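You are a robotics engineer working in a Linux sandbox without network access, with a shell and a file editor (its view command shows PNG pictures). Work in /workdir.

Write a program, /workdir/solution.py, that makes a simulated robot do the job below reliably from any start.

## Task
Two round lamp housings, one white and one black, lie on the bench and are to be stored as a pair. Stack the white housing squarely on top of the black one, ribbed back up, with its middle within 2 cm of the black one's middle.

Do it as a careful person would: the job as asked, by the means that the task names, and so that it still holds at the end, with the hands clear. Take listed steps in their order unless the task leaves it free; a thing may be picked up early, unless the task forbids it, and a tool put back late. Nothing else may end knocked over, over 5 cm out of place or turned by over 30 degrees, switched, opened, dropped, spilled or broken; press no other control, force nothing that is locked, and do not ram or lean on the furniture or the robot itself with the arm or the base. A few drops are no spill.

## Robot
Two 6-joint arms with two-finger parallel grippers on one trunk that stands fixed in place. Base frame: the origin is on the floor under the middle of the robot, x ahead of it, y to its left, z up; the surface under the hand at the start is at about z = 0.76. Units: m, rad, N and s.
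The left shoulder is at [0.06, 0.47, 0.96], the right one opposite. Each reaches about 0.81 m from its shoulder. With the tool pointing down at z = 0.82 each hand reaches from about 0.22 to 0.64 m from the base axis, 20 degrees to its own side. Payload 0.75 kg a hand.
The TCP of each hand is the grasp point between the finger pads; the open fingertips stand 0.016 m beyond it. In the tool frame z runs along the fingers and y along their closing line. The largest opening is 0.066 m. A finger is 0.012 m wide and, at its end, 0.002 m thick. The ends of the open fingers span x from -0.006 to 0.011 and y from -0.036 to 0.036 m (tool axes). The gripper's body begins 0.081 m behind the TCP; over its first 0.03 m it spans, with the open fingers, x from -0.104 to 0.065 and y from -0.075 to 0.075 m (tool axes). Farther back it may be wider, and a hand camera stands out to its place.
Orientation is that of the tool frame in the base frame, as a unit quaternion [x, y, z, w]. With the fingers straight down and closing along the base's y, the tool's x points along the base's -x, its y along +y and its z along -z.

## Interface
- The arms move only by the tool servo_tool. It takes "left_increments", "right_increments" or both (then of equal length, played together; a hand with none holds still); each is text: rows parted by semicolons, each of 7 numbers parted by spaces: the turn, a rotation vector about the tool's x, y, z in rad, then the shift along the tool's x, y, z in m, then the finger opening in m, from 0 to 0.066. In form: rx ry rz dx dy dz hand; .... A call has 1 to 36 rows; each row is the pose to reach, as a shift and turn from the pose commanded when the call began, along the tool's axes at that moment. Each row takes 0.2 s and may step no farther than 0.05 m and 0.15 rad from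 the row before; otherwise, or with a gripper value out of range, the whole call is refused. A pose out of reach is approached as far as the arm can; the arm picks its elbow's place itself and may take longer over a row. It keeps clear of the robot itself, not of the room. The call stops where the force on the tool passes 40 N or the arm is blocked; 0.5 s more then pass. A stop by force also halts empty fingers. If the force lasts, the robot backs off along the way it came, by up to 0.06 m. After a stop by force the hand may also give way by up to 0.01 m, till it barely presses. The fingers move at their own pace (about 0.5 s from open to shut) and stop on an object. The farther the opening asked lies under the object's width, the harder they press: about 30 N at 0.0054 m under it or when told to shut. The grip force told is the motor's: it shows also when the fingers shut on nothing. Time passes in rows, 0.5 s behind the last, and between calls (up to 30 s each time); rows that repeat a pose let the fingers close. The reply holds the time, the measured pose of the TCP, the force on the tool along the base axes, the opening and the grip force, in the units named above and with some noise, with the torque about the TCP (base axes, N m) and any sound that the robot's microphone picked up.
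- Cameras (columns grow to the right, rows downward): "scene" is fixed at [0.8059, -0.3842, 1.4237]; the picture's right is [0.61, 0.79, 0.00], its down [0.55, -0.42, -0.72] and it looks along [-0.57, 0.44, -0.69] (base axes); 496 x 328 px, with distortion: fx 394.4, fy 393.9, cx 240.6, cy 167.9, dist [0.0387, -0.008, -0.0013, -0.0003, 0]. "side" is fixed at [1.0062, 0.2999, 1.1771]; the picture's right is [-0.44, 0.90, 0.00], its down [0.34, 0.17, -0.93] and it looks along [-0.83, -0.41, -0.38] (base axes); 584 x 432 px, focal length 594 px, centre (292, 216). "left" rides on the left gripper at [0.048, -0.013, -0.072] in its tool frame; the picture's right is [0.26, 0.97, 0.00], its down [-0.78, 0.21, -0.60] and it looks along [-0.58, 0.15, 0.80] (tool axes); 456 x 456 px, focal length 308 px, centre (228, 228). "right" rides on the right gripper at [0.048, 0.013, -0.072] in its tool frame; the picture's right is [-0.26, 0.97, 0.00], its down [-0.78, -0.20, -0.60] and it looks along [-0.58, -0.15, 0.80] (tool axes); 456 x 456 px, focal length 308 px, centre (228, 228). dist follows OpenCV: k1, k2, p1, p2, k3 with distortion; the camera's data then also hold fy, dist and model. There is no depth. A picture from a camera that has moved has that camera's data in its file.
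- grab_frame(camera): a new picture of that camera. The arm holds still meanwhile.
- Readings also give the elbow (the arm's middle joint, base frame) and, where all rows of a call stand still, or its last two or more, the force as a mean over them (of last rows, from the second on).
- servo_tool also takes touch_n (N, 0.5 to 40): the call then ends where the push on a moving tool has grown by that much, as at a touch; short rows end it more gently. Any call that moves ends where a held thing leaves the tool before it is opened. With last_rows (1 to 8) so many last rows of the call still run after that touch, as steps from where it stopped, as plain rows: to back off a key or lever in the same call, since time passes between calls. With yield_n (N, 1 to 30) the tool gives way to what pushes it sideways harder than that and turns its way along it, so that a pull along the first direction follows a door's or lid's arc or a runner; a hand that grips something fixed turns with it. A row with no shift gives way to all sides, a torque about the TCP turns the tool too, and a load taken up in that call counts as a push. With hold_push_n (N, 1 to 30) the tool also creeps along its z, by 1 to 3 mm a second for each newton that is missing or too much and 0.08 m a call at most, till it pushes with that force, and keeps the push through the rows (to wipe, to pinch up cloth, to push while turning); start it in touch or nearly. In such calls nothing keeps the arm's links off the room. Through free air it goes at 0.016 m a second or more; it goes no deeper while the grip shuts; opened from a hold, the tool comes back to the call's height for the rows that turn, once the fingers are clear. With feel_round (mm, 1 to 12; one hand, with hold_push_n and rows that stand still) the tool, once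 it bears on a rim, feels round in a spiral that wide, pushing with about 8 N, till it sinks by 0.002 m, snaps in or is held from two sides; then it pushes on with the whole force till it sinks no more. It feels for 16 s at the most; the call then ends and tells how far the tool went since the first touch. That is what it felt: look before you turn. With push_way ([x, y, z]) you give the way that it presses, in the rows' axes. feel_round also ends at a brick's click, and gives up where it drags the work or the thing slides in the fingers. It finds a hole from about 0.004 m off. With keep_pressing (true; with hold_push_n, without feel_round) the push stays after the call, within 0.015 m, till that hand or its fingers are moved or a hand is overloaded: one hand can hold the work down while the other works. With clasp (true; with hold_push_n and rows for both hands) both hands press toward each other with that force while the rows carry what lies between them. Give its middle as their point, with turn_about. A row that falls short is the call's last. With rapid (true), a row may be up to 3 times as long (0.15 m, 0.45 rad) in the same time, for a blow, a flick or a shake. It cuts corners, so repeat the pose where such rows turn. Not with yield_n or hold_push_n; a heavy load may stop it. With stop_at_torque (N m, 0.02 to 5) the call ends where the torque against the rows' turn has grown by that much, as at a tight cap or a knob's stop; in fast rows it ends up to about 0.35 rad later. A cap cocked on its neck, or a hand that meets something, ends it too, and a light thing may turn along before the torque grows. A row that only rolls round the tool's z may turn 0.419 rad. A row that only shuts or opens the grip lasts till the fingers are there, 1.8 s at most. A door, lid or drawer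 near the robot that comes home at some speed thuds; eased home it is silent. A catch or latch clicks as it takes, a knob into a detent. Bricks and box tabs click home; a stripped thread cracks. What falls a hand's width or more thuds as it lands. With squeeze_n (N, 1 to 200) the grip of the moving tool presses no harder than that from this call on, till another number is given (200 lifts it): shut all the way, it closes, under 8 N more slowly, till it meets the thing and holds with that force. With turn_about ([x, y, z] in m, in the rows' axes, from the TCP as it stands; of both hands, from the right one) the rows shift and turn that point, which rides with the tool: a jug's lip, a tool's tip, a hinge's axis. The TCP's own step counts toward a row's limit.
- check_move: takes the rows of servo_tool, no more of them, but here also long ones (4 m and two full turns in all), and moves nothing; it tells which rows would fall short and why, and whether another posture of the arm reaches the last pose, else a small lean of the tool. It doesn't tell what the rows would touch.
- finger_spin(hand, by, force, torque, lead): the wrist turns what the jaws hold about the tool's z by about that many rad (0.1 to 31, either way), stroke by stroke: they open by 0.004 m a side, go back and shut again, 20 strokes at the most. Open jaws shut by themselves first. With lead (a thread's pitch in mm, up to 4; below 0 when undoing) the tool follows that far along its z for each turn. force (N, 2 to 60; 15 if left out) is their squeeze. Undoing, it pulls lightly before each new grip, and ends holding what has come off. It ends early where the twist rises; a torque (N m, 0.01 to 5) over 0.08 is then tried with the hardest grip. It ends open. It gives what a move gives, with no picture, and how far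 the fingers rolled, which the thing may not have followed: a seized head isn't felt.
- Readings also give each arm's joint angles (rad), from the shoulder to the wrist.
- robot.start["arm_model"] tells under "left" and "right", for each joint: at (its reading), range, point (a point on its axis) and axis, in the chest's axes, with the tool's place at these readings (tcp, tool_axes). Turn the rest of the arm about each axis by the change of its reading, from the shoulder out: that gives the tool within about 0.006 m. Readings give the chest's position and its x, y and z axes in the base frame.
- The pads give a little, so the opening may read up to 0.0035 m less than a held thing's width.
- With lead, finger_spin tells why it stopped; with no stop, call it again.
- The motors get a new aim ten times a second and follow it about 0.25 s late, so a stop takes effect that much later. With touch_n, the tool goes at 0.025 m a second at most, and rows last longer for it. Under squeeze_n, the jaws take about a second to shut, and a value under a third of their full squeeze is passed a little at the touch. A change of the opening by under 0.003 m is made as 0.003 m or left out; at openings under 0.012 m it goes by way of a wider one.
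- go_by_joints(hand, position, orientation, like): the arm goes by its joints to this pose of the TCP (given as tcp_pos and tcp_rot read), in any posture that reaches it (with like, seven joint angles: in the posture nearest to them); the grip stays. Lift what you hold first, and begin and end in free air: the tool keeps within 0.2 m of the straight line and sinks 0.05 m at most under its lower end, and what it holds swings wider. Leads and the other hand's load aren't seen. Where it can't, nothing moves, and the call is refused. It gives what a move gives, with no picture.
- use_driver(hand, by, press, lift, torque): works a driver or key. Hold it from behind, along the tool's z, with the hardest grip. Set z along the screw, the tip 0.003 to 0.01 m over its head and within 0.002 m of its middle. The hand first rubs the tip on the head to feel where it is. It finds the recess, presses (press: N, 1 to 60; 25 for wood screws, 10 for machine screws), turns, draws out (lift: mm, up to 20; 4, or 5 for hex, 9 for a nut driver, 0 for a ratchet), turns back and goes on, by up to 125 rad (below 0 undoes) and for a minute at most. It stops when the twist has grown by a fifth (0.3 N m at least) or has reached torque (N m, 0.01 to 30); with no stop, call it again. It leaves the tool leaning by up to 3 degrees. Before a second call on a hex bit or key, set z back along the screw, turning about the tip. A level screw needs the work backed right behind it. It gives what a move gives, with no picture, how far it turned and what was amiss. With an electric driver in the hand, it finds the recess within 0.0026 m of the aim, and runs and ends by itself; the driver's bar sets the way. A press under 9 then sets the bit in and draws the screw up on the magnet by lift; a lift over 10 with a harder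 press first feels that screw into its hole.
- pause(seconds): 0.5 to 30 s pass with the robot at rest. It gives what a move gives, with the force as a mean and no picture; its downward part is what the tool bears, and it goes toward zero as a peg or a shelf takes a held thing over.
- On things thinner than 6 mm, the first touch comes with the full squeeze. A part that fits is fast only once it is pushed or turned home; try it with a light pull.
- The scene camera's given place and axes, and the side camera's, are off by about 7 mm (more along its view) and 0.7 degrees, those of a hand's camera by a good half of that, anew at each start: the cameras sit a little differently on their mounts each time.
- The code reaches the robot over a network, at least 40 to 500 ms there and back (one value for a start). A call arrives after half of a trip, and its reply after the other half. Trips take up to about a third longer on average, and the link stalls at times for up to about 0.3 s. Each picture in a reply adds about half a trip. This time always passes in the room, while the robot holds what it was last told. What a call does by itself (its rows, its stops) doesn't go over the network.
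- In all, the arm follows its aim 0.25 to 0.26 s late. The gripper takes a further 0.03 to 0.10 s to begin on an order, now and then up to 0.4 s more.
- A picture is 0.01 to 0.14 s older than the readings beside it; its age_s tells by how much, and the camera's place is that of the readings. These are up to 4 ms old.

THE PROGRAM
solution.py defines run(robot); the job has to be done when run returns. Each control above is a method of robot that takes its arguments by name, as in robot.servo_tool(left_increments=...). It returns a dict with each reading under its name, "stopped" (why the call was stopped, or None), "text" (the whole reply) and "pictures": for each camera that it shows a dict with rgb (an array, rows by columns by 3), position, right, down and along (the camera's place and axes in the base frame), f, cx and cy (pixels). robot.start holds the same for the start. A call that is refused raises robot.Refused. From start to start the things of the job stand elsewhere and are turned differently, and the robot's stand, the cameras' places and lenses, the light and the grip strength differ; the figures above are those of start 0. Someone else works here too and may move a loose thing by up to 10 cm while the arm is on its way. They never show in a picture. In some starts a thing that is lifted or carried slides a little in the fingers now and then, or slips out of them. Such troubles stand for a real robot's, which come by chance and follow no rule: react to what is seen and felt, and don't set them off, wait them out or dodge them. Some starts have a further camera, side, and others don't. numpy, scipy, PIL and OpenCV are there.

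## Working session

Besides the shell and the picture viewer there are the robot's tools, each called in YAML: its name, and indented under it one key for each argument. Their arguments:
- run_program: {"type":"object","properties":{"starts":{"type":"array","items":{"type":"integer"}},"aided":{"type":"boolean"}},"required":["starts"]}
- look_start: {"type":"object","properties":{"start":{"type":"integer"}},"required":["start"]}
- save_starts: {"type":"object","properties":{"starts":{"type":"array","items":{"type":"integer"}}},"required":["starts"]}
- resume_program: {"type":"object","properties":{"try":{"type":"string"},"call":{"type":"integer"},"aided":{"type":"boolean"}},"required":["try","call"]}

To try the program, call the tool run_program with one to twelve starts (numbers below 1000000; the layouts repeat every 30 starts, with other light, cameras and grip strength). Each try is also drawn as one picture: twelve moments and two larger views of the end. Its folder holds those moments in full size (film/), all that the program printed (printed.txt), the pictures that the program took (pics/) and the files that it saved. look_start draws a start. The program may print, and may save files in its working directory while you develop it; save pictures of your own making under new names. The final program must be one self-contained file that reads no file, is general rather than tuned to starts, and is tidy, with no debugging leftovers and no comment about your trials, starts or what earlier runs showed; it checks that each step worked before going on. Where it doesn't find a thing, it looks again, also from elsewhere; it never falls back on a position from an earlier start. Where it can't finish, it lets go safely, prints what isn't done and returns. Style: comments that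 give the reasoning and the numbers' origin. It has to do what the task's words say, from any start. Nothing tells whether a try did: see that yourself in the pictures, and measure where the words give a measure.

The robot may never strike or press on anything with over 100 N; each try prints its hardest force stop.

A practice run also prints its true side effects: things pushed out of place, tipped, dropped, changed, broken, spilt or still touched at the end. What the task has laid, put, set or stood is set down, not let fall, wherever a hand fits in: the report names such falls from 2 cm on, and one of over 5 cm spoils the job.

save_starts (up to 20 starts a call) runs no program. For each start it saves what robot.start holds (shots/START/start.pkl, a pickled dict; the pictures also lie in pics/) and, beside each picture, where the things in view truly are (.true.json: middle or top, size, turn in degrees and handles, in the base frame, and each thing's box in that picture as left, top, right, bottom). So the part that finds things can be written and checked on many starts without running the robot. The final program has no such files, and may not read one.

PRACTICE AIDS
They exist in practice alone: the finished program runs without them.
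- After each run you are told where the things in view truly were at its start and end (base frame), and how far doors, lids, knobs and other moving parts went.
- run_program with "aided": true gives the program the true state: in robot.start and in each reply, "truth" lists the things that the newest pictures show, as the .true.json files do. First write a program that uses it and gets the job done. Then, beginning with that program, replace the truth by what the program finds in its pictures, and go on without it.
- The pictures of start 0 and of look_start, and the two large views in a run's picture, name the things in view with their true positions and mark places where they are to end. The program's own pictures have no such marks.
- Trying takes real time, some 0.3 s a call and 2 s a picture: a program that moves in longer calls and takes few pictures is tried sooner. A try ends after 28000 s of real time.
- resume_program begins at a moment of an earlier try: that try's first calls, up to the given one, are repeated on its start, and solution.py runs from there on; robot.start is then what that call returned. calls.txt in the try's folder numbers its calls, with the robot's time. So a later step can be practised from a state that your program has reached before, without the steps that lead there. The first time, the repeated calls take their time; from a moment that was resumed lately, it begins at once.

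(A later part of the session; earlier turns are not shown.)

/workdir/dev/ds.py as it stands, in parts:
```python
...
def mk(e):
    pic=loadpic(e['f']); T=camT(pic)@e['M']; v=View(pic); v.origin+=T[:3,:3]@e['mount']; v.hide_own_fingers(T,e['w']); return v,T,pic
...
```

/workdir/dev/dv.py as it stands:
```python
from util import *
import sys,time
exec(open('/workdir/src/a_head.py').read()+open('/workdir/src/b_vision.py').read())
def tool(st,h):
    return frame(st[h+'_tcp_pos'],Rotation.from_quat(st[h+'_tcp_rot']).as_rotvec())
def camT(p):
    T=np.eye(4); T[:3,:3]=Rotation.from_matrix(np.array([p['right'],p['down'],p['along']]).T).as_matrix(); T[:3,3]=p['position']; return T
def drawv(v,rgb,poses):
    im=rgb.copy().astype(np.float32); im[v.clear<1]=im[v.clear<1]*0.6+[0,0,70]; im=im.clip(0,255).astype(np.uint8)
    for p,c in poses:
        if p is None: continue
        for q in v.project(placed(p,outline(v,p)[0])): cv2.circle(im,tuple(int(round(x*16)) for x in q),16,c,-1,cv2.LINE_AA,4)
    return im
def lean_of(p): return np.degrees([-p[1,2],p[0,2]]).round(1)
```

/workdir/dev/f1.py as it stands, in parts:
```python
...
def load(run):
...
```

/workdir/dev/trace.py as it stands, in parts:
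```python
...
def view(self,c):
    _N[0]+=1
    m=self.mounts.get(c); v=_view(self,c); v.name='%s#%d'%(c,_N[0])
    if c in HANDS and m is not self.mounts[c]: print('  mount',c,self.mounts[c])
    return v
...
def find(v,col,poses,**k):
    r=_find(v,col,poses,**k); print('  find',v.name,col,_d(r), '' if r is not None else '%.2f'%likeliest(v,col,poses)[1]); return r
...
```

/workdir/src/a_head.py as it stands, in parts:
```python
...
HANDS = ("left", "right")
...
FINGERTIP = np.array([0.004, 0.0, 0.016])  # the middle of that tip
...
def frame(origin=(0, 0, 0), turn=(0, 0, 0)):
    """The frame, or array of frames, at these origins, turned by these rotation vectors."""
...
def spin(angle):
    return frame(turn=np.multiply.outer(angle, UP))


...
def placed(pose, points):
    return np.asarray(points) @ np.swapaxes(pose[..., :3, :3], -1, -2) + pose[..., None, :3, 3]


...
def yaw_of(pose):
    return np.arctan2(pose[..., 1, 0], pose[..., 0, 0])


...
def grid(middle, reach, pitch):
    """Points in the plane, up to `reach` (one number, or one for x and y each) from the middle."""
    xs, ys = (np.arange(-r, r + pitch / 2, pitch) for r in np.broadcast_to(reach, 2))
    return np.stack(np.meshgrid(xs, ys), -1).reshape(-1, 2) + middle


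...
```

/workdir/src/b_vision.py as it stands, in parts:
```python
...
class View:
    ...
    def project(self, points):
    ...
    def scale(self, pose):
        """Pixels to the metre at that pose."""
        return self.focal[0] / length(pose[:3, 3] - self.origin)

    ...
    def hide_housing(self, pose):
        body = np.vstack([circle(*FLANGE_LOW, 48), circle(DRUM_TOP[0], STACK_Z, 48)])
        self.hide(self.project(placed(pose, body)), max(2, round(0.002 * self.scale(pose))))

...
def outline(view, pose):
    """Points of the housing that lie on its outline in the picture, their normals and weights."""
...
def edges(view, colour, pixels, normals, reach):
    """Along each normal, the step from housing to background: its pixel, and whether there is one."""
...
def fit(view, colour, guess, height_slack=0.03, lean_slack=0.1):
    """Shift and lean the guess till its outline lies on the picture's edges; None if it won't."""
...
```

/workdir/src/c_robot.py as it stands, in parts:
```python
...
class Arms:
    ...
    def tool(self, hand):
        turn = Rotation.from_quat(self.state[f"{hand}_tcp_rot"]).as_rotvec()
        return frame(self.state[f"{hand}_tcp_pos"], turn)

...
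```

View /workdir/dev/tmp.png

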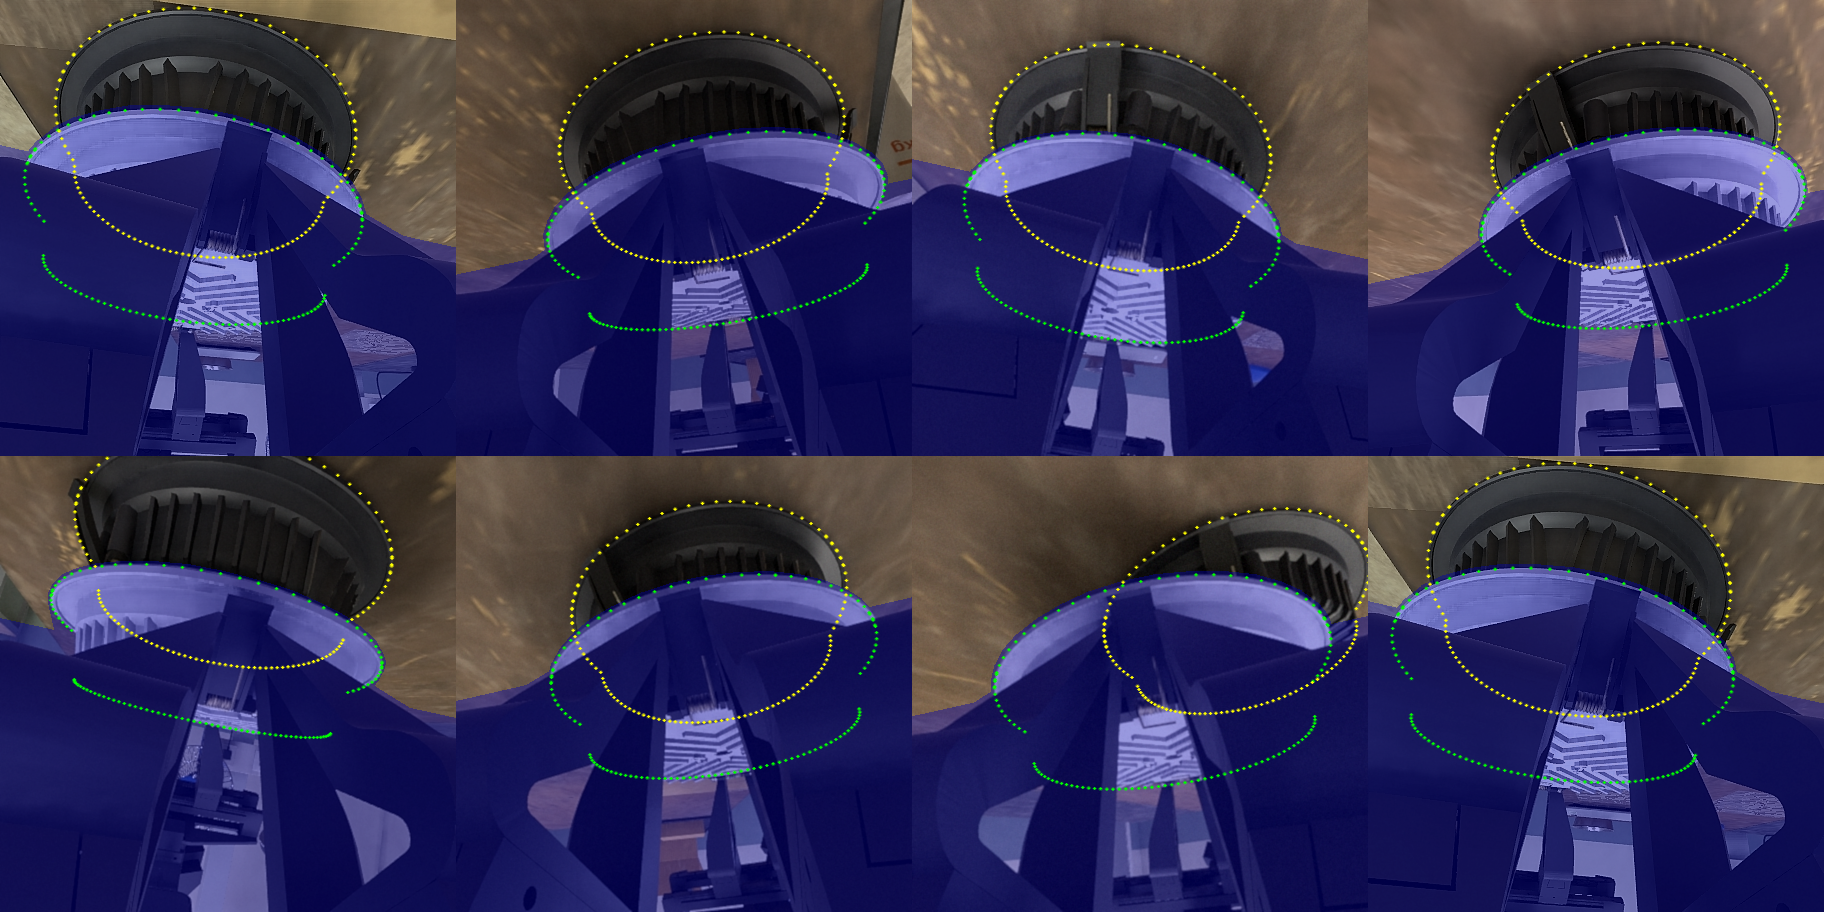

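```bash
cd /workdir/dev && cat > v4.py <<'E'
from ds import *
S=pickle.load(open('ds.pkl','rb')); E={}
for s in S:
    (wc,_,wt),(bc,_,_)=s['left']['tr']; true=(bc-wc)*1000+[0,0,1]
    if abs(true[0])>20: continue
    R={}
    for h in HANDS:
        e=s[h]; v,T,pic=mk(e); n=e['near']
        yaw=yaw_of(n['pose']); tip=placed(T,[FINGERTIP])[0]
        guess=frame(tip)@spin(yaw)@frame((-0.08,0,-0.014))
        w=fit(v,'white',guess,height_slack=0.01,lean_slack=0.1)
        v.hide_housing(w)
        P=frame(w[:3,3])@frame(np.c_[grid(0,0.06,0.005),np.full(625,-0.05)])
        for name,sl in (('.05',0.05),('.2',0.2)):
            b=find(v,'black',P,height_slack=0.02,lean_slack=sl)
            Rb=b[:3,:3]; mid=placed(w,[[0,0,0.021]])[0]
            d=Rb.T@(b[:3,3]-mid)*1000+[0,0,21]
            R.setdefault('black'+name,[]).append(d-true)
            out=np.array([np.cos(yaw),np.sin(yaw),0])
            wr=placed(w,[[0.06,0,0]])[0]; br=placed(b,[0.06*out])[0]
            d2=Rb.T@(br-wr)*1000; d2[:2]-=(Rb.T@w[:3,2])[:2]*21
            R.setdefault('rim'+name,[]).append(d2-true)
        R.setdefault('raw',[]).append((b[:3,3]-mid)*1000+[0,0,21]-true)
    print('%-12s t%d'%(s['run'],wt),' | '.join('%s %-16s %-16s'%(k,*np.round(x,1)) for k,x in R.items() if k in('black.2','rim.2')),' '.join(str(np.mean(x,0).round(1)) for x in R.values()))
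    for k,x in R.items(): E.setdefault(k,[]).append(np.mean(x,0))
for k,x in E.items(): print(k,'mean',np.mean(x,0).round(2),'sd',np.std(x,0).round(2),'max',np.abs(x).max(0).round(1))
E
python3 v4.py
```

```text
007_start1   t2 black.2 [0.4 3.1 3.7]    [-0.2 -0.8 -1.8] | rim.2 [0.4 3.1 2.2]    [-0.3 -0.8 -2.5] [0.1 1.3 0.8] [ 0.1  1.3 -0.1] [0.1 1.1 0.9] [ 0.   1.1 -0.2] [ 1.7 -1.1  0.9]
007_start1   t4 black.2 [0.5 4.1 5. ]    [ 0.2 -1.3 -1.6] | rim.2 [0.5 4.1 5.8]    [ 0.  -1.4 -5.6] [0.2 1.3 1.3] [0.2 1.2 0. ] [0.3 1.4 1.7] [0.3 1.3 0.1] [ 1.9 -1.2  1.8]
007_start17  t1 black.2 [-0.1  2.   1.3] [ 0.1 -0.5 -2.6] | rim.2 [-0.1  2.   1.5] [ 0.1 -0.5 -2.6] [-0.   0.7 -0.6] [-0.   0.7 -0.5] [-0.   0.7 -0.7] [-0.   0.7 -0.6] [-0.5 -0.1 -0.7]
007_start2   t2 black.2 [0.3 1.  1. ]    [-0.6 -1.7 -4.1] | rim.2 [0.4 1.  2.6]    [-0.6 -1.7 -3.4] [-0.2 -0.4 -1.4] [-0.2 -0.4 -0.3] [-0.2 -0.3 -1.5] [-0.1 -0.3 -0.4] [ 3.3 -1.6 -1.5]
007_start2   t2 black.2 [0.4 2.  1.6]    [ 0.6 -1.1 -2.9] | rim.2 [0.4 2.  1.7]    [ 0.6 -1.1 -2.9] [ 0.5  0.5 -1. ] [ 0.5  0.5 -0.6] [ 0.5  0.5 -0.7] [ 0.5  0.5 -0.6] [ 3.4 -0.8 -0.7]
007_start28  t0 black.2 [1.2 3.6 3.1]    [ 0.2 -0.4 -3.4] | rim.2 [1.1 3.6 1.7]    [ 0.1 -0.5 -1.1] [ 0.6  1.5 -0.1] [0.5 1.5 0.5] [ 0.7  1.6 -0.1] [0.6 1.6 0.3] [ 0.7  1.3 -0.1]
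007_start28  t1 black.2 [0.5 3.6 3. ]    [-0.2 -1.7 -1.3] | rim.2 [0.5 3.6 2.5]    [-0.2 -1.7 -1.3] [0.2 0.8 1. ] [0.2 0.8 0.7] [0.2 0.9 0.8] [0.1 0.9 0.6] [0.5 1.9 0.8]
007_start4   t3 black.2 [-0.   0.1 -0.8] [ 1.5 -3.   2.7] | rim.2 [-0.2  0.1  2.6] [ 1.6 -3.2 -1.8] [ 0.7 -1.4  0.9] [ 0.6 -1.4  0.4] [ 0.7 -1.5  0.9] [ 0.7 -1.5  0.4] [-1.6 -4.3  1. ]
007_start4   t5 black.2 [ 0.   0.5 -0.7] [ 1.  -1.5 -3.3] | rim.2 [-0.2  0.7  4.2] [ 1.1 -1.5 -6.4] [ 0.5 -0.4 -1.9] [ 0.5 -0.4 -1. ] [ 0.5 -0.5 -2. ] [ 0.5 -0.4 -1.1] [-1.9 -3.1 -2.1]
007_start6   t2 black.2 [1.1 2.  2.9]    [ 0.2 -1.2 -2.7] | rim.2 [1.2 2.  3.1]    [ 0.2 -1.2 -2.7] [0.6 0.6 0.1] [0.7 0.6 0.2] [0.7 0.4 0.1] [0.7 0.4 0.2] [0.1 0.1 0.1]
008_start1   t1 black.2 [0.9 1.7 2.8]    [ 0.1 -0.9 -2.4] | rim.2 [0.9 1.7 1.7]    [ 0.1 -0.9 -2.6] [0.4 0.6 0.4] [ 0.4  0.6 -0.4] [0.5 0.4 0.2] [ 0.5  0.4 -0.4] [ 2.2 -1.3  0.2]
008_start1   t5 black.2 [0.7 4.9 8.5]    [ 0.3 -1.5 -1.7] | rim.2 [0.7 4.9 7.5]    [ 0.1 -1.6 -6.1] [0.5 1.8 3.3] [0.5 1.7 0.7] [0.5 1.7 3.4] [0.4 1.6 0.7] [ 2.1 -0.8  3.4]
008_start12  t1 black.2 [ 0.7  1.1 -2. ] [ 0.5 -0.  -3.2] | rim.2 [0.6 1.1 0. ]    [ 0.5 -0.  -2.7] [ 0.6  0.5 -2.6] [ 0.5  0.5 -1.3] [ 0.6  0.5 -2.6] [ 0.5  0.5 -1.3] [-2.  -0.  -2.7]
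008_start17  t2 black.2 [-0.4 -0.1 -1.4] [ 0.2 -1.3 -2.2] | rim.2 [-0.4 -0.   1.3] [ 0.2 -1.3 -3.3] [-0.1 -0.8 -1.6] [-0.2 -0.8 -1. ] [-0.1 -0.7 -1.8] [-0.1 -0.6 -1. ] [-0.7 -1.6 -1.7]
008_start17  t3 black.2 [ 1.   1.  -0.3] [ 1.  -1.8 -1.3] | rim.2 [0.9 1.  2. ]    [ 1.  -1.9 -4. ] [ 1.  -0.5 -1.2] [ 0.9 -0.5 -1.1] [ 1.  -0.4 -0.8] [ 0.9 -0.4 -1. ] [ 0.4 -1.4 -0.8]
008_start17  t2 black.2 [ 0.5  1.6 -1.1] [ 0.7 -3.2  1.6] | rim.2 [ 0.6  1.6 -3.5] [ 0.7 -3.2  3. ] [ 0.6 -0.8 -0. ] [ 0.6 -0.8 -0.3] [ 0.6 -0.8  0.3] [ 0.6 -0.8 -0.3] [-0.2 -1.9  0.3]
008_start17  t2 black.2 [ 0.2  1.3 -0.4] [ 0.4 -2.5  0.2] | rim.2 [ 0.2  1.4 -2.5] [ 0.4 -2.6  2.7] [ 0.4 -0.8 -0.3] [ 0.4 -0.8  0.1] [ 0.3 -0.6 -0.1] [ 0.3 -0.6  0.1] [-0.4 -1.9 -0.1]
black.05 mean [ 0.38  0.25 -0.17] sd [0.31 0.92 1.38] max [1.  1.8 3.3]
rim.05 mean [ 0.36  0.25 -0.24] sd [0.3  0.91 0.62] max [0.9 1.7 1.3]
black.2 mean [ 0.39  0.26 -0.11] sd [0.3  0.9  1.42] max [1.  1.7 3.4]
rim.2 mean [ 0.38  0.26 -0.26] sd [0.3  0.89 0.59] max [0.9 1.6 1.3]
raw mean [ 0.52 -1.04 -0.11] sd [1.64 1.42 1.46] max [3.4 4.3 3.4]
```

```bash
cd /workdir/dev && cat > v5.py <<'E'
from ds import *
S=pickle.load(open('ds.pkl','rb')); E={}; rows=[]
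for s in S:
    (wc,_,wt),(bc,_,_)=s['left']['tr']; true=(bc-wc)*1000+[0,0,1]
    if abs(true[0])>20: continue
    R={}
    for h in HANDS:
        e=s[h]; v,T,pic=mk(e); n=e['near']
        yaw=yaw_of(n['pose']); tip=placed(T,[FINGERTIP])[0]
        guess=frame(tip)@spin(yaw)@frame((-0.08,0,-0.014))
        w=fit(v,'white',guess,height_slack=0.01,lean_slack=0.1)
        v.hide_housing(w)
        P=frame(w[:3,3])@spin(yaw)@frame(np.c_[grid(0,0.06,0.005),np.full(625,-0.05)])
        b=find(v,'black',P,height_slack=0.02,lean_slack=0.1)
        rel=np.linalg.inv(b)@w
        R[h]=dict(rel=rel,rim=placed(rel,[[0.06,0,0]])[0]*1000,mid=placed(rel,[[0,0,0.021]])[0]*1000,pitch=-rel[0,2],roll=rel[1,2],yaw=yaw)
    L,Rr=R['left'],R['right']; tilt=(L['rim'][2]-Rr['rim'][2])/120
    t=spin(L['yaw'])[:3,:3].T@-true
    along=(L['mid'][0]-Rr['mid'][0])/2; acr=(L['mid'][1]-Rr['mid'][1])/2
    dp=((L['pitch']-tilt)-(Rr['pitch']+tilt))/2
    rows.append((along-t[0],dp*(L['mid'][2]+Rr['mid'][2])/2,acr-t[1],(L['roll']-Rr['roll'])/2*50,tilt*50))
    print('%-12s t%d'%(s['run'],wt),'tilt %.1f'%np.degrees(tilt),'pitch',np.degrees([L['pitch']-tilt,Rr['pitch']+tilt]).round(1),'roll',np.degrees([L['roll'],-Rr['roll']]).round(1),'along %.1f %.1f'%(L['mid'][0]-t[0],-Rr['mid'][0]-t[0]),np.round(rows[-1],1))
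rows=np.array(rows); print(np.corrcoef(rows.T).round(2),rows.std(0))
for k in (0,.2,.4,.6): print(k,np.std(rows[:,0]+k*rows[:,1]),np.std(rows[:,0]-k*rows[:,1]))
E
python3 v5.py
```

```text
007_start1   t2 tilt -2.4 pitch [ 3.4 -1.8] roll [0.9 1.7] along -2.7 0.8 [-1.   3.2  0.   1.1 -2.1]
007_start1   t4 tilt -5.4 pitch [ 4.3 -1.5] roll [0.7 1.4] along -3.8 1.5 [-1.1  3.6  0.1  0.9 -4.7]
007_start17  t1 tilt -1.9 pitch [ 1.6 -1.8] roll [0.1 1.1] along -1.8 0.7 [-0.5  2.  -0.1  0.5 -1.7]
007_start2   t2 tilt -2.8 pitch [ 1.8 -3.1] roll [0.8 1.7] along -1.6 1.8 [ 0.1  3.1  0.2  1.1 -2.4]
007_start2   t2 tilt -2.5 pitch [ 2.3 -2.7] roll [0.5 1.6] along -2.3 0.4 [-0.9  2.8 -0.1  0.9 -2.2]
007_start28  t0 tilt -1.2 pitch [ 2.4 -2.9] roll [ 1.9 -0.1] along -3.3 0.8 [-1.3  3.3  0.5  0.8 -1.1]
007_start28  t1 tilt -1.8 pitch [ 2.6 -2.3] roll [ 1.7 -0. ] along -3.7 1.1 [-1.3  3.   0.4  0.7 -1.6]
007_start4   t3 tilt -2.0 pitch [-1.4  2.6] roll [1.  0.5] along -0.0 3.9 [ 1.9 -2.4  0.2  0.7 -1.7]
007_start4   t5 tilt -5.2 pitch [ 0.2 -3. ] roll [0.4 1.3] along -0.3 0.7 [ 0.2  1.9  0.2  0.7 -4.5]
007_start6   t2 tilt -2.7 pitch [ 2.6 -3.2] roll [-0.9  0.1] along -2.3 0.6 [-0.8  3.7  0.1 -0.3 -2.4]
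008_start1   t1 tilt -2.0 pitch [ 3.4 -1.7] roll [-0.1  0.7] along -2.2 1.0 [-0.6  3.2  0.5  0.3 -1.7]
008_start1   t5 tilt -6.5 pitch [ 7.3 -2.1] roll [0.  0.7] along -4.9 1.7 [-1.6  5.6 -0.   0.3 -5.6]
008_start12  t1 tilt -1.2 pitch [-0.5 -1.6] roll [0.6 0.8] along -1.3 -0.1 [-0.7  0.7  0.5  0.6 -1.1]
008_start17  t2 tilt -2.3 pitch [-0.1 -1.2] roll [1.2 1.9] along -0.1 1.3 [ 0.6  0.7 -0.1  1.4 -2. ]
008_start17  t3 tilt -2.9 pitch [ 1.  -0.7] roll [0.8 1.2] along -1.5 1.3 [-0.1  1.   1.   0.9 -2.6]
008_start17  t2 tilt 3.0 pitch [-0.6  1.6] roll [0.7 0.6] along -1.7 2.7 [ 0.5 -1.7  0.6  0.6  2.6]
008_start17  t2 tilt 2.5 pitch [-0.5  0.4] roll [0.6 0.2] along -1.3 3.0 [ 0.8 -0.7  0.4  0.4  2.1]
[[ 1.   -0.87  0.14  0.13  0.42]
 [-0.87  1.   -0.35 -0.1  -0.67]
 [ 0.14 -0.35  1.   -0.15  0.41]
 [ 0.13 -0.1  -0.15  1.   -0.11]
 [ 0.42 -0.67  0.41 -0.11  1.  ]] [0.9038 2.0339 0.2899 0.3841 2.0013]
0 0.9037842143004243 0.9037842143004243
0.2 0.5870610602562986 1.272771016084228
0.4 0.45098825565187495 1.6595183483666516
0.6 0.6269569848232409 2.0540182992279146
```

```bash
cd /workdir/dev && cat > v6.py <<'E'
from ds import *
S=pickle.load(open('ds.pkl','rb'))
def match(view,colour,pose):
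    points,normals,weights=outline(view,pose); px=view.project(placed(pose,points))
    targets,found=edges(view,colour,px,normals,max(3,round(0.003*view.scale(pose))))
    p,n,w,t=points[found],normals[found],weights[found],targets[found]
    return lambda pose: np.sum((view.project(placed(pose,p))-t)*n,1)*w
def nudge(c): return frame(c[:3],[*c[3:5],0])
rows=[]
for s in S:
    (wc,_,wt),(bc,_,_)=s['left']['tr']; true=(wc-bc)*1000-[0,0,1]
    if abs(true[0])>20: continue
    R=[]
    for h in HANDS:
        e=s[h]; v,T,pic=mk(e); n=e['near']
        yaw=yaw_of(n['pose']); tip=placed(T,[FINGERTIP])[0]
        guess=frame(tip)@spin(yaw)@frame((-0.08,0,-0.014))
        w=fit(v,'white',guess,height_slack=0.01,lean_slack=0.1)
        if h=='right': w=w@spin(np.pi); yaw+=np.pi
        mw=match(v,'white',w); v.hide_housing(w)
        P=frame(w[:3,3])@spin(yaw)@frame(np.c_[grid(0,0.06,0.005),np.full(625,-0.05)])
        b=find(v,'black',P,height_slack=0.02,lean_slack=0.1)
        R.append((w,b,mw,match(v,'black',b),yaw))
    rel0=np.linalg.inv(R[0][1])@R[0][0]
    out=[]
    for ww in (1,0.5):
      for grow in (0,1):
        def res(c):
            rel=rel0@nudge(c[:5]); o=[]
            for k,(w,b,mw,mb,_) in enumerate(R):
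                B=b@nudge(c[5+5*k:10+5*k]); sc=1+grow*c[15]
                o+=[ww*mw(B@rel),mb(B@np.diag([sc,sc,1,1]))]
            return np.concatenate(o+[[c[15]/0.02]])
        o=least_squares(res,np.zeros(16),loss='cauchy',f_scale=0.6,x_scale=[.01,.01,.01,.1,.1]*3+[.01]); rel=rel0@nudge(o.x[:5])
        mid=placed(rel,[[0,0,0.021]])[0]*1000-[0,0,21]; t=spin(R[0][4])[:3,:3].T@true
        out.append(mid-t)
        if ww==1 and grow==0: tl=lean_of(rel); 
        if ww==1 and grow==1: g=o.x[15]*86
    rows.append(out)
    print('%-12s t%d'%(s['run'],wt),tl,'g%.2f'%g,*np.round(out,1))
rows=np.array(rows); print(rows.mean(0).round(2),rows.std(0).round(2),np.abs(rows).max(0).round(1),sep='\n')
E
python3 v6.py
```

```text
007_start1   t2 [-1.3  1.5] g0.65 [-0.1  0.   0.7] [-0.1  0.2  1.6] [-0.2  0.   1.2] [-0.2  0.1  1.8]
007_start1   t4 [-1.   4.4] g0.93 [0.1 0.3 0.6] [-0.1  0.4  2.1] [0.2 0.2 1.4] [-0.2  0.4  2.3]
007_start17  t1 [-0.3  1.4] g0.64 [-0.7 -0.3  0.4] [-0.2 -0.1  1.3] [-0.6 -0.3  0.9] [-0.1 -0.   1.5]
007_start2   t2 [-1.2  1.4] g0.86 [1.  0.3 1.4] [0.9 0.3 1.9] [1.2 0.3 1.8] [0.9 0.3 1.9]
007_start2   t2 [-1.1  1.4] g0.62 [0.2 0.1 1.1] [-0.   0.1  1.4] [0.3 0.1 1.5] [-0.1  0.1  1.5]
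007_start28  t0 [-0.1  0. ] g1.49 [-0.1  0.2  1.1] [ 0.9 -0.3  1.1] [-0.5  0.8 -0.9] [ 0.4 -0.2  0.8]
007_start28  t1 [-1.8  2.1] g1.46 [-0.6  1.1 -0.4] [ 0.4 -0.5  0.9] [-0.9  0.4 -1.1] [ 0.2 -0.4  0.9]
007_start4   t3 [-1.2  3.6] g1.12 [0.4 0.1 1.5] [1.9 0.1 1.9] [0.5 0.1 1.7] [1.9 0.1 1.8]
007_start4   t5 [-0.4  5.1] g0.62 [0.1 0.3 1.4] [0.7 0.4 1.4] [0.1 0.3 1.4] [0.9 0.4 1.3]
007_start6   t2 [0.  1.5] g0.68 [0.6 0.1 0.1] [0.4 0.1 0.9] [0.7 0.  0.7] [0.3 0.2 1. ]
008_start1   t1 [-0.2  1. ] g0.62 [0.2 0.6 1.2] [0.5 0.6 2. ] [0.3 0.6 1.4] [0.4 0.6 2.1]
008_start1   t5 [-0.6  4.5] g0.76 [0.6 0.2 1.4] [0.3 0.4 2.5] [0.6 0.2 1.8] [0.2 0.4 2.5]
008_start12  t1 [-0.6  1.3] g0.55 [-0.7  0.5  1.3] [-0.6  0.6  2. ] [-0.7  0.5  1.4] [-0.6  0.6  1.9]
008_start17  t2 [-1.8  2. ] g0.52 [0.7 0.1 1. ] [ 0.8 -0.1  1.5] [0.7 0.1 1.1] [ 0.8 -0.1  1.5]
008_start17  t3 [-1.   2.7] g0.67 [0.2 1.  1.2] [0.4 1.1 2. ] [0.3 1.  1.3] [0.4 1.1 2.1]
008_start17  t2 [-0.9 -2. ] g0.83 [-0.5  0.4  1.4] [-0.1  0.6  2.2] [-0.6  0.3  2. ] [-0.1  0.6  2.3]
008_start17  t2 [-0.7 -1.5] g0.68 [-0.2  0.   1. ] [0.1 0.2 1.7] [-0.2 -0.   1.3] [0.2 0.2 1.8]
[[0.06 0.29 0.96]
 [0.36 0.23 1.67]
 [0.06 0.27 1.12]
 [0.32 0.26 1.71]]
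[[0.49 0.32 0.51]
 [0.56 0.37 0.45]
 [0.56 0.3  0.83]
 [0.55 0.34 0.5 ]]
[[1.  1.1 1.5]
 [1.9 1.1 2.5]
 [1.2 1.  2. ]
 [1.9 1.1 2.5]]
```

```bash
cd /workdir/dev && cat > f6.py <<'E'
from f1 import *
for run in sys.argv[1:]:
    st,log=pickle.load(open('/workdir/runs/%s/log.pkl'%run,'rb')); print(run); ref=None
    for ch,s in log:
        held=[h for h in HANDS if 0.009<s[h+'_width']<0.017]
        H=[t for t in s['truth'] if 'yaw' in t]
        if len(held)==1:
            T=tool(s,held[0]); tip=placed(T,[FINGERTIP])[0]
            if ref is None: ref=(T,tip)
            R=T[:3,:3]@ref[0][:3,:3].T
            print('  t%5.1f'%s['time'],held[0],'g%.0f'%s[held[0]+'_grasp_force'],'tip dz %.1f'%((tip-ref[1])[2]*1000),'hand tilt %.1f'%np.degrees(np.arccos(R[2,2])),H[0]['centre'],'tilt',H[0]['tilt'],H[0]['foot_top_z'],[t['now'] for t in s['truth'] if 'now' in t][:4])
        else: ref=None
E
python3 f6.py 008_start12 008_start17 008_start1 | cut -c1-140
```

```text
008_start12
  t 15.1 left g32 tip dz 0.0 hand tilt nan [0.52, 0.168, 0.781] tilt 0 [0.76, 0.802] [0.2, -0.0, -0.0, -0.0]
  t 16.7 left g31 tip dz -0.3 hand tilt 1.6 [0.518, 0.168, 0.783] tilt 1 [0.761, 0.805] [-0.0, -0.0, -0.0, -0.0]
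  t 18.4 left g31 tip dz 6.4 hand tilt 2.2 [0.516, 0.171, 0.79] tilt 2 [0.768, 0.813] [-0.0, -0.0, -0.0, -0.0]
  t 19.9 left g31 tip dz 11.3 hand tilt 2.6 [0.517, 0.171, 0.795] tilt 2 [0.772, 0.818] [-0.0, -0.0, -0.0, -0.0]
  t 22.4 left g31 tip dz 18.2 hand tilt 3.7 [0.504, 0.15, 0.804] tilt 3 [0.779, 0.829] [-0.0, -0.0, -0.0, -0.0]
  t 24.4 left g31 tip dz 23.0 hand tilt 3.7 [0.492, 0.132, 0.809] tilt 3 [0.784, 0.834] [-0.0, -0.0, -0.0, -0.0]
  t 25.7 left g31 tip dz 15.9 hand tilt 3.7 [0.495, 0.133, 0.802] tilt 3 [0.777, 0.827] [-0.0, -0.0, -0.0, -0.0]
  t 27.7 left g32 tip dz 7.6 hand tilt 2.6 [0.469, 0.119, 0.792] tilt 2 [0.768, 0.816] [-0.0, -0.0, -0.0, -0.0]
  t 29.0 left g31 tip dz 13.0 hand tilt 2.8 [0.476, 0.117, 0.798] tilt 2 [0.774, 0.821] [-0.0, -0.0, -0.0, -0.0]
  t 31.0 left g31 tip dz 11.9 hand tilt 2.7 [0.46, 0.101, 0.797] tilt 2 [0.773, 0.82] [-0.0, -0.0, -0.0, -0.0]
  t 32.6 left g31 tip dz 0.1 hand tilt 0.5 [0.46, 0.1, 0.782] tilt 1 [0.76, 0.803] [0.2, -0.0, -0.0, -0.0]
008_start17
  t 11.7 left g21 tip dz 0.0 hand tilt 0.0 [0.469, 0.421, 0.781] tilt 0 [0.76, 0.802] [-0.0, -0.0, -0.0, -0.0]
  t 13.2 left g22 tip dz 1.6 hand tilt 2.0 [0.466, 0.422, 0.785] tilt 2 [0.761, 0.809] [-0.0, -0.0, -0.0, -0.0]
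  t 14.7 left g21 tip dz 11.5 hand tilt 2.7 [0.468, 0.423, 0.796] tilt 2 [0.773, 0.819] [-0.0, -0.0, -0.0, -0.0]
  t 16.5 left g22 tip dz 12.2 hand tilt 2.8 [0.461, 0.399, 0.781] tilt 0 [0.76, 0.802] [-0.0, -0.0, -0.0, -0.0]
  t 18.0 left g21 tip dz 15.1 hand tilt 3.0 [0.451, 0.365, 0.783] tilt 1 [0.76, 0.806] [-0.0, -0.0, -0.0, -0.0]
  t 19.6 left g21 tip dz 19.0 hand tilt 3.5 [0.446, 0.336, 0.786] tilt 3 [0.759, 0.812] [-0.0, -0.0, -0.0, -0.0]
  t 20.7 left g21 tip dz 11.8 hand tilt 2.9 [0.441, 0.332, 0.781] tilt 0 [0.761, 0.801] [0.1, -0.0, -0.0, -0.0]
  t 22.5 left g21 tip dz 11.9 hand tilt 3.0 [0.431, 0.303, 0.781] tilt 0 [0.761, 0.802] [0.0, -0.0, -0.0, -0.0]
  t 24.0 left g21 tip dz 12.3 hand tilt 2.8 [0.421, 0.27, 0.781] tilt 0 [0.761, 0.802] [-0.0, -0.0, -0.0, -0.0]
  t 25.6 left g21 tip dz 12.2 hand tilt 2.7 [0.411, 0.239, 0.781] tilt 1 [0.76, 0.802] [-0.0, -0.0, -0.0, -0.0]
  t 27.5 left g21 tip dz 12.0 hand tilt 2.8 [0.4, 0.208, 0.781] tilt 1 [0.76, 0.802] [0.0, -0.0, -0.0, -0.0]
  t 29.0 left g21 tip dz 11.9 hand tilt 2.9 [0.39, 0.175, 0.781] tilt 0 [0.76, 0.802] [-0.0, -0.0, -0.0, -0.0]
  t 30.5 left g21 tip dz 11.5 hand tilt 2.9 [0.38, 0.144, 0.781] tilt 0 [0.76, 0.801] [-0.0, -0.0, -0.0, -0.0]
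  t 32.0 left g21 tip dz 9.4 hand tilt 1.1 [0.381, 0.141, 0.781] tilt 0 [0.76, 0.801] [-0.0, -0.0, -0.0, -0.0]
  t 33.5 left g22 tip dz 3.1 hand tilt 1.0 [0.382, 0.14, 0.781] tilt 0 [0.76, 0.801] [-0.0, -0.0, -0.0, -0.0]
  t 34.8 left g22 tip dz 2.9 hand tilt 1.1 [0.382, 0.14, 0.781] tilt 0 [0.76, 0.801] [-0.0, -0.0, -0.0, -0.0]
008_start1
  t 12.4 left g25 tip dz 0.0 hand tilt 0.0 [0.52, 0.17, 0.781] tilt 1 [0.76, 0.802] [0.0, -0.0, -0.0, -0.0]
  t 13.9 left g25 tip dz -0.2 hand tilt 1.5 [0.518, 0.171, 0.782] tilt 1 [0.761, 0.803] [-0.0, -0.0, -0.0, -0.0]
  t 15.4 left g26 tip dz 4.6 hand tilt 1.7 [0.515, 0.173, 0.788] tilt 1 [0.766, 0.809] [-0.0, -0.0, -0.0, -0.0]
  t 16.8 left g25 tip dz 10.4 hand tilt 2.6 [0.517, 0.171, 0.794] tilt 2 [0.771, 0.817] [-0.0, -0.0, -0.0, -0.0]
  t 19.1 left g25 tip dz 24.1 hand tilt 4.8 [0.511, 0.151, 0.809] tilt 3 [0.783, 0.835] [-0.0, -0.0, -0.0, -0.0]
  t 20.4 left g25 tip dz 19.2 hand tilt 3.8 [0.51, 0.152, 0.803] tilt 2 [0.779, 0.827] [-0.0, -0.0, -0.0, -0.0]
  t 21.5 left g25 tip dz 12.3 hand tilt 2.8 [0.509, 0.154, 0.795] tilt 1 [0.773, 0.817] [-0.0, -0.0, -0.0, -0.0]
  t 23.4 left g25 tip dz 11.4 hand tilt 2.7 [0.497, 0.135, 0.793] tilt 1 [0.771, 0.814] [-0.0, -0.0, -0.0, -0.0]
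  t 25.4 left g25 tip dz 11.6 hand tilt 2.9 [0.487, 0.117, 0.792] tilt 1 [0.771, 0.814] [-0.0, -0.0, -0.0, -0.0]
  t 27.3 left g25 tip dz 12.6 hand tilt 2.7 [0.478, 0.101, 0.792] tilt 1 [0.77, 0.814] [-0.0, -0.0, -0.0, -0.0]
  t 29.2 left g24 tip dz 12.0 hand tilt 2.9 [0.467, 0.081, 0.791] tilt 2 [0.767, 0.814] [-0.0, -0.0, -0.0, -0.0]
  t 30.8 left g25 tip dz 2.3 hand tilt 0.3 [0.465, 0.08, 0.782] tilt 1 [0.76, 0.803] [3.0, -0.0, -0.0, -0.0]
  t 31.9 left g25 tip dz 2.0 hand tilt 0.5 [0.468, 0.077, 0.781] tilt 0 [0.761, 0.802] [2.6, -0.0, -0.0, -0.0]
  t 33.2 left g26 tip dz 1.3 hand tilt 0.6 [0.468, 0.077, 0.781] tilt 0 [0.761, 0.801] [0.9, -0.0, -0.0, -0.0]
  t 55.0 right g25 tip dz 0.0 hand tilt 0.0 [0.467, 0.078, 0.781] tilt 0 [0.761, 0.801] [0.1, -0.0, -0.0, -0.0]
  t119.0 left g25 tip dz 0.0 hand tilt 0.0 [0.326, -0.108, 0.812] tilt 8 [0.778, 0.846] [-0.0, -0.0, -0.0]/workdir/dev/f6.py:11: RuntimeWarning: invalid value encountered in arccos
  print('  t%5.1f'%s['time'],held[0],'g%.0f'%s[held[0]+'_grasp_force'],'tip dz %.1f'%((tip-ref[1])[2]*1000),'hand tilt %.1f'%np.degrees(np.arccos(R[2,2])),H[0]['centre'],'tilt',H[0]['tilt'],H[0]['foot_top_z'],[t['now'] for t in s['truth'] if 'now' in t][:4])
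```

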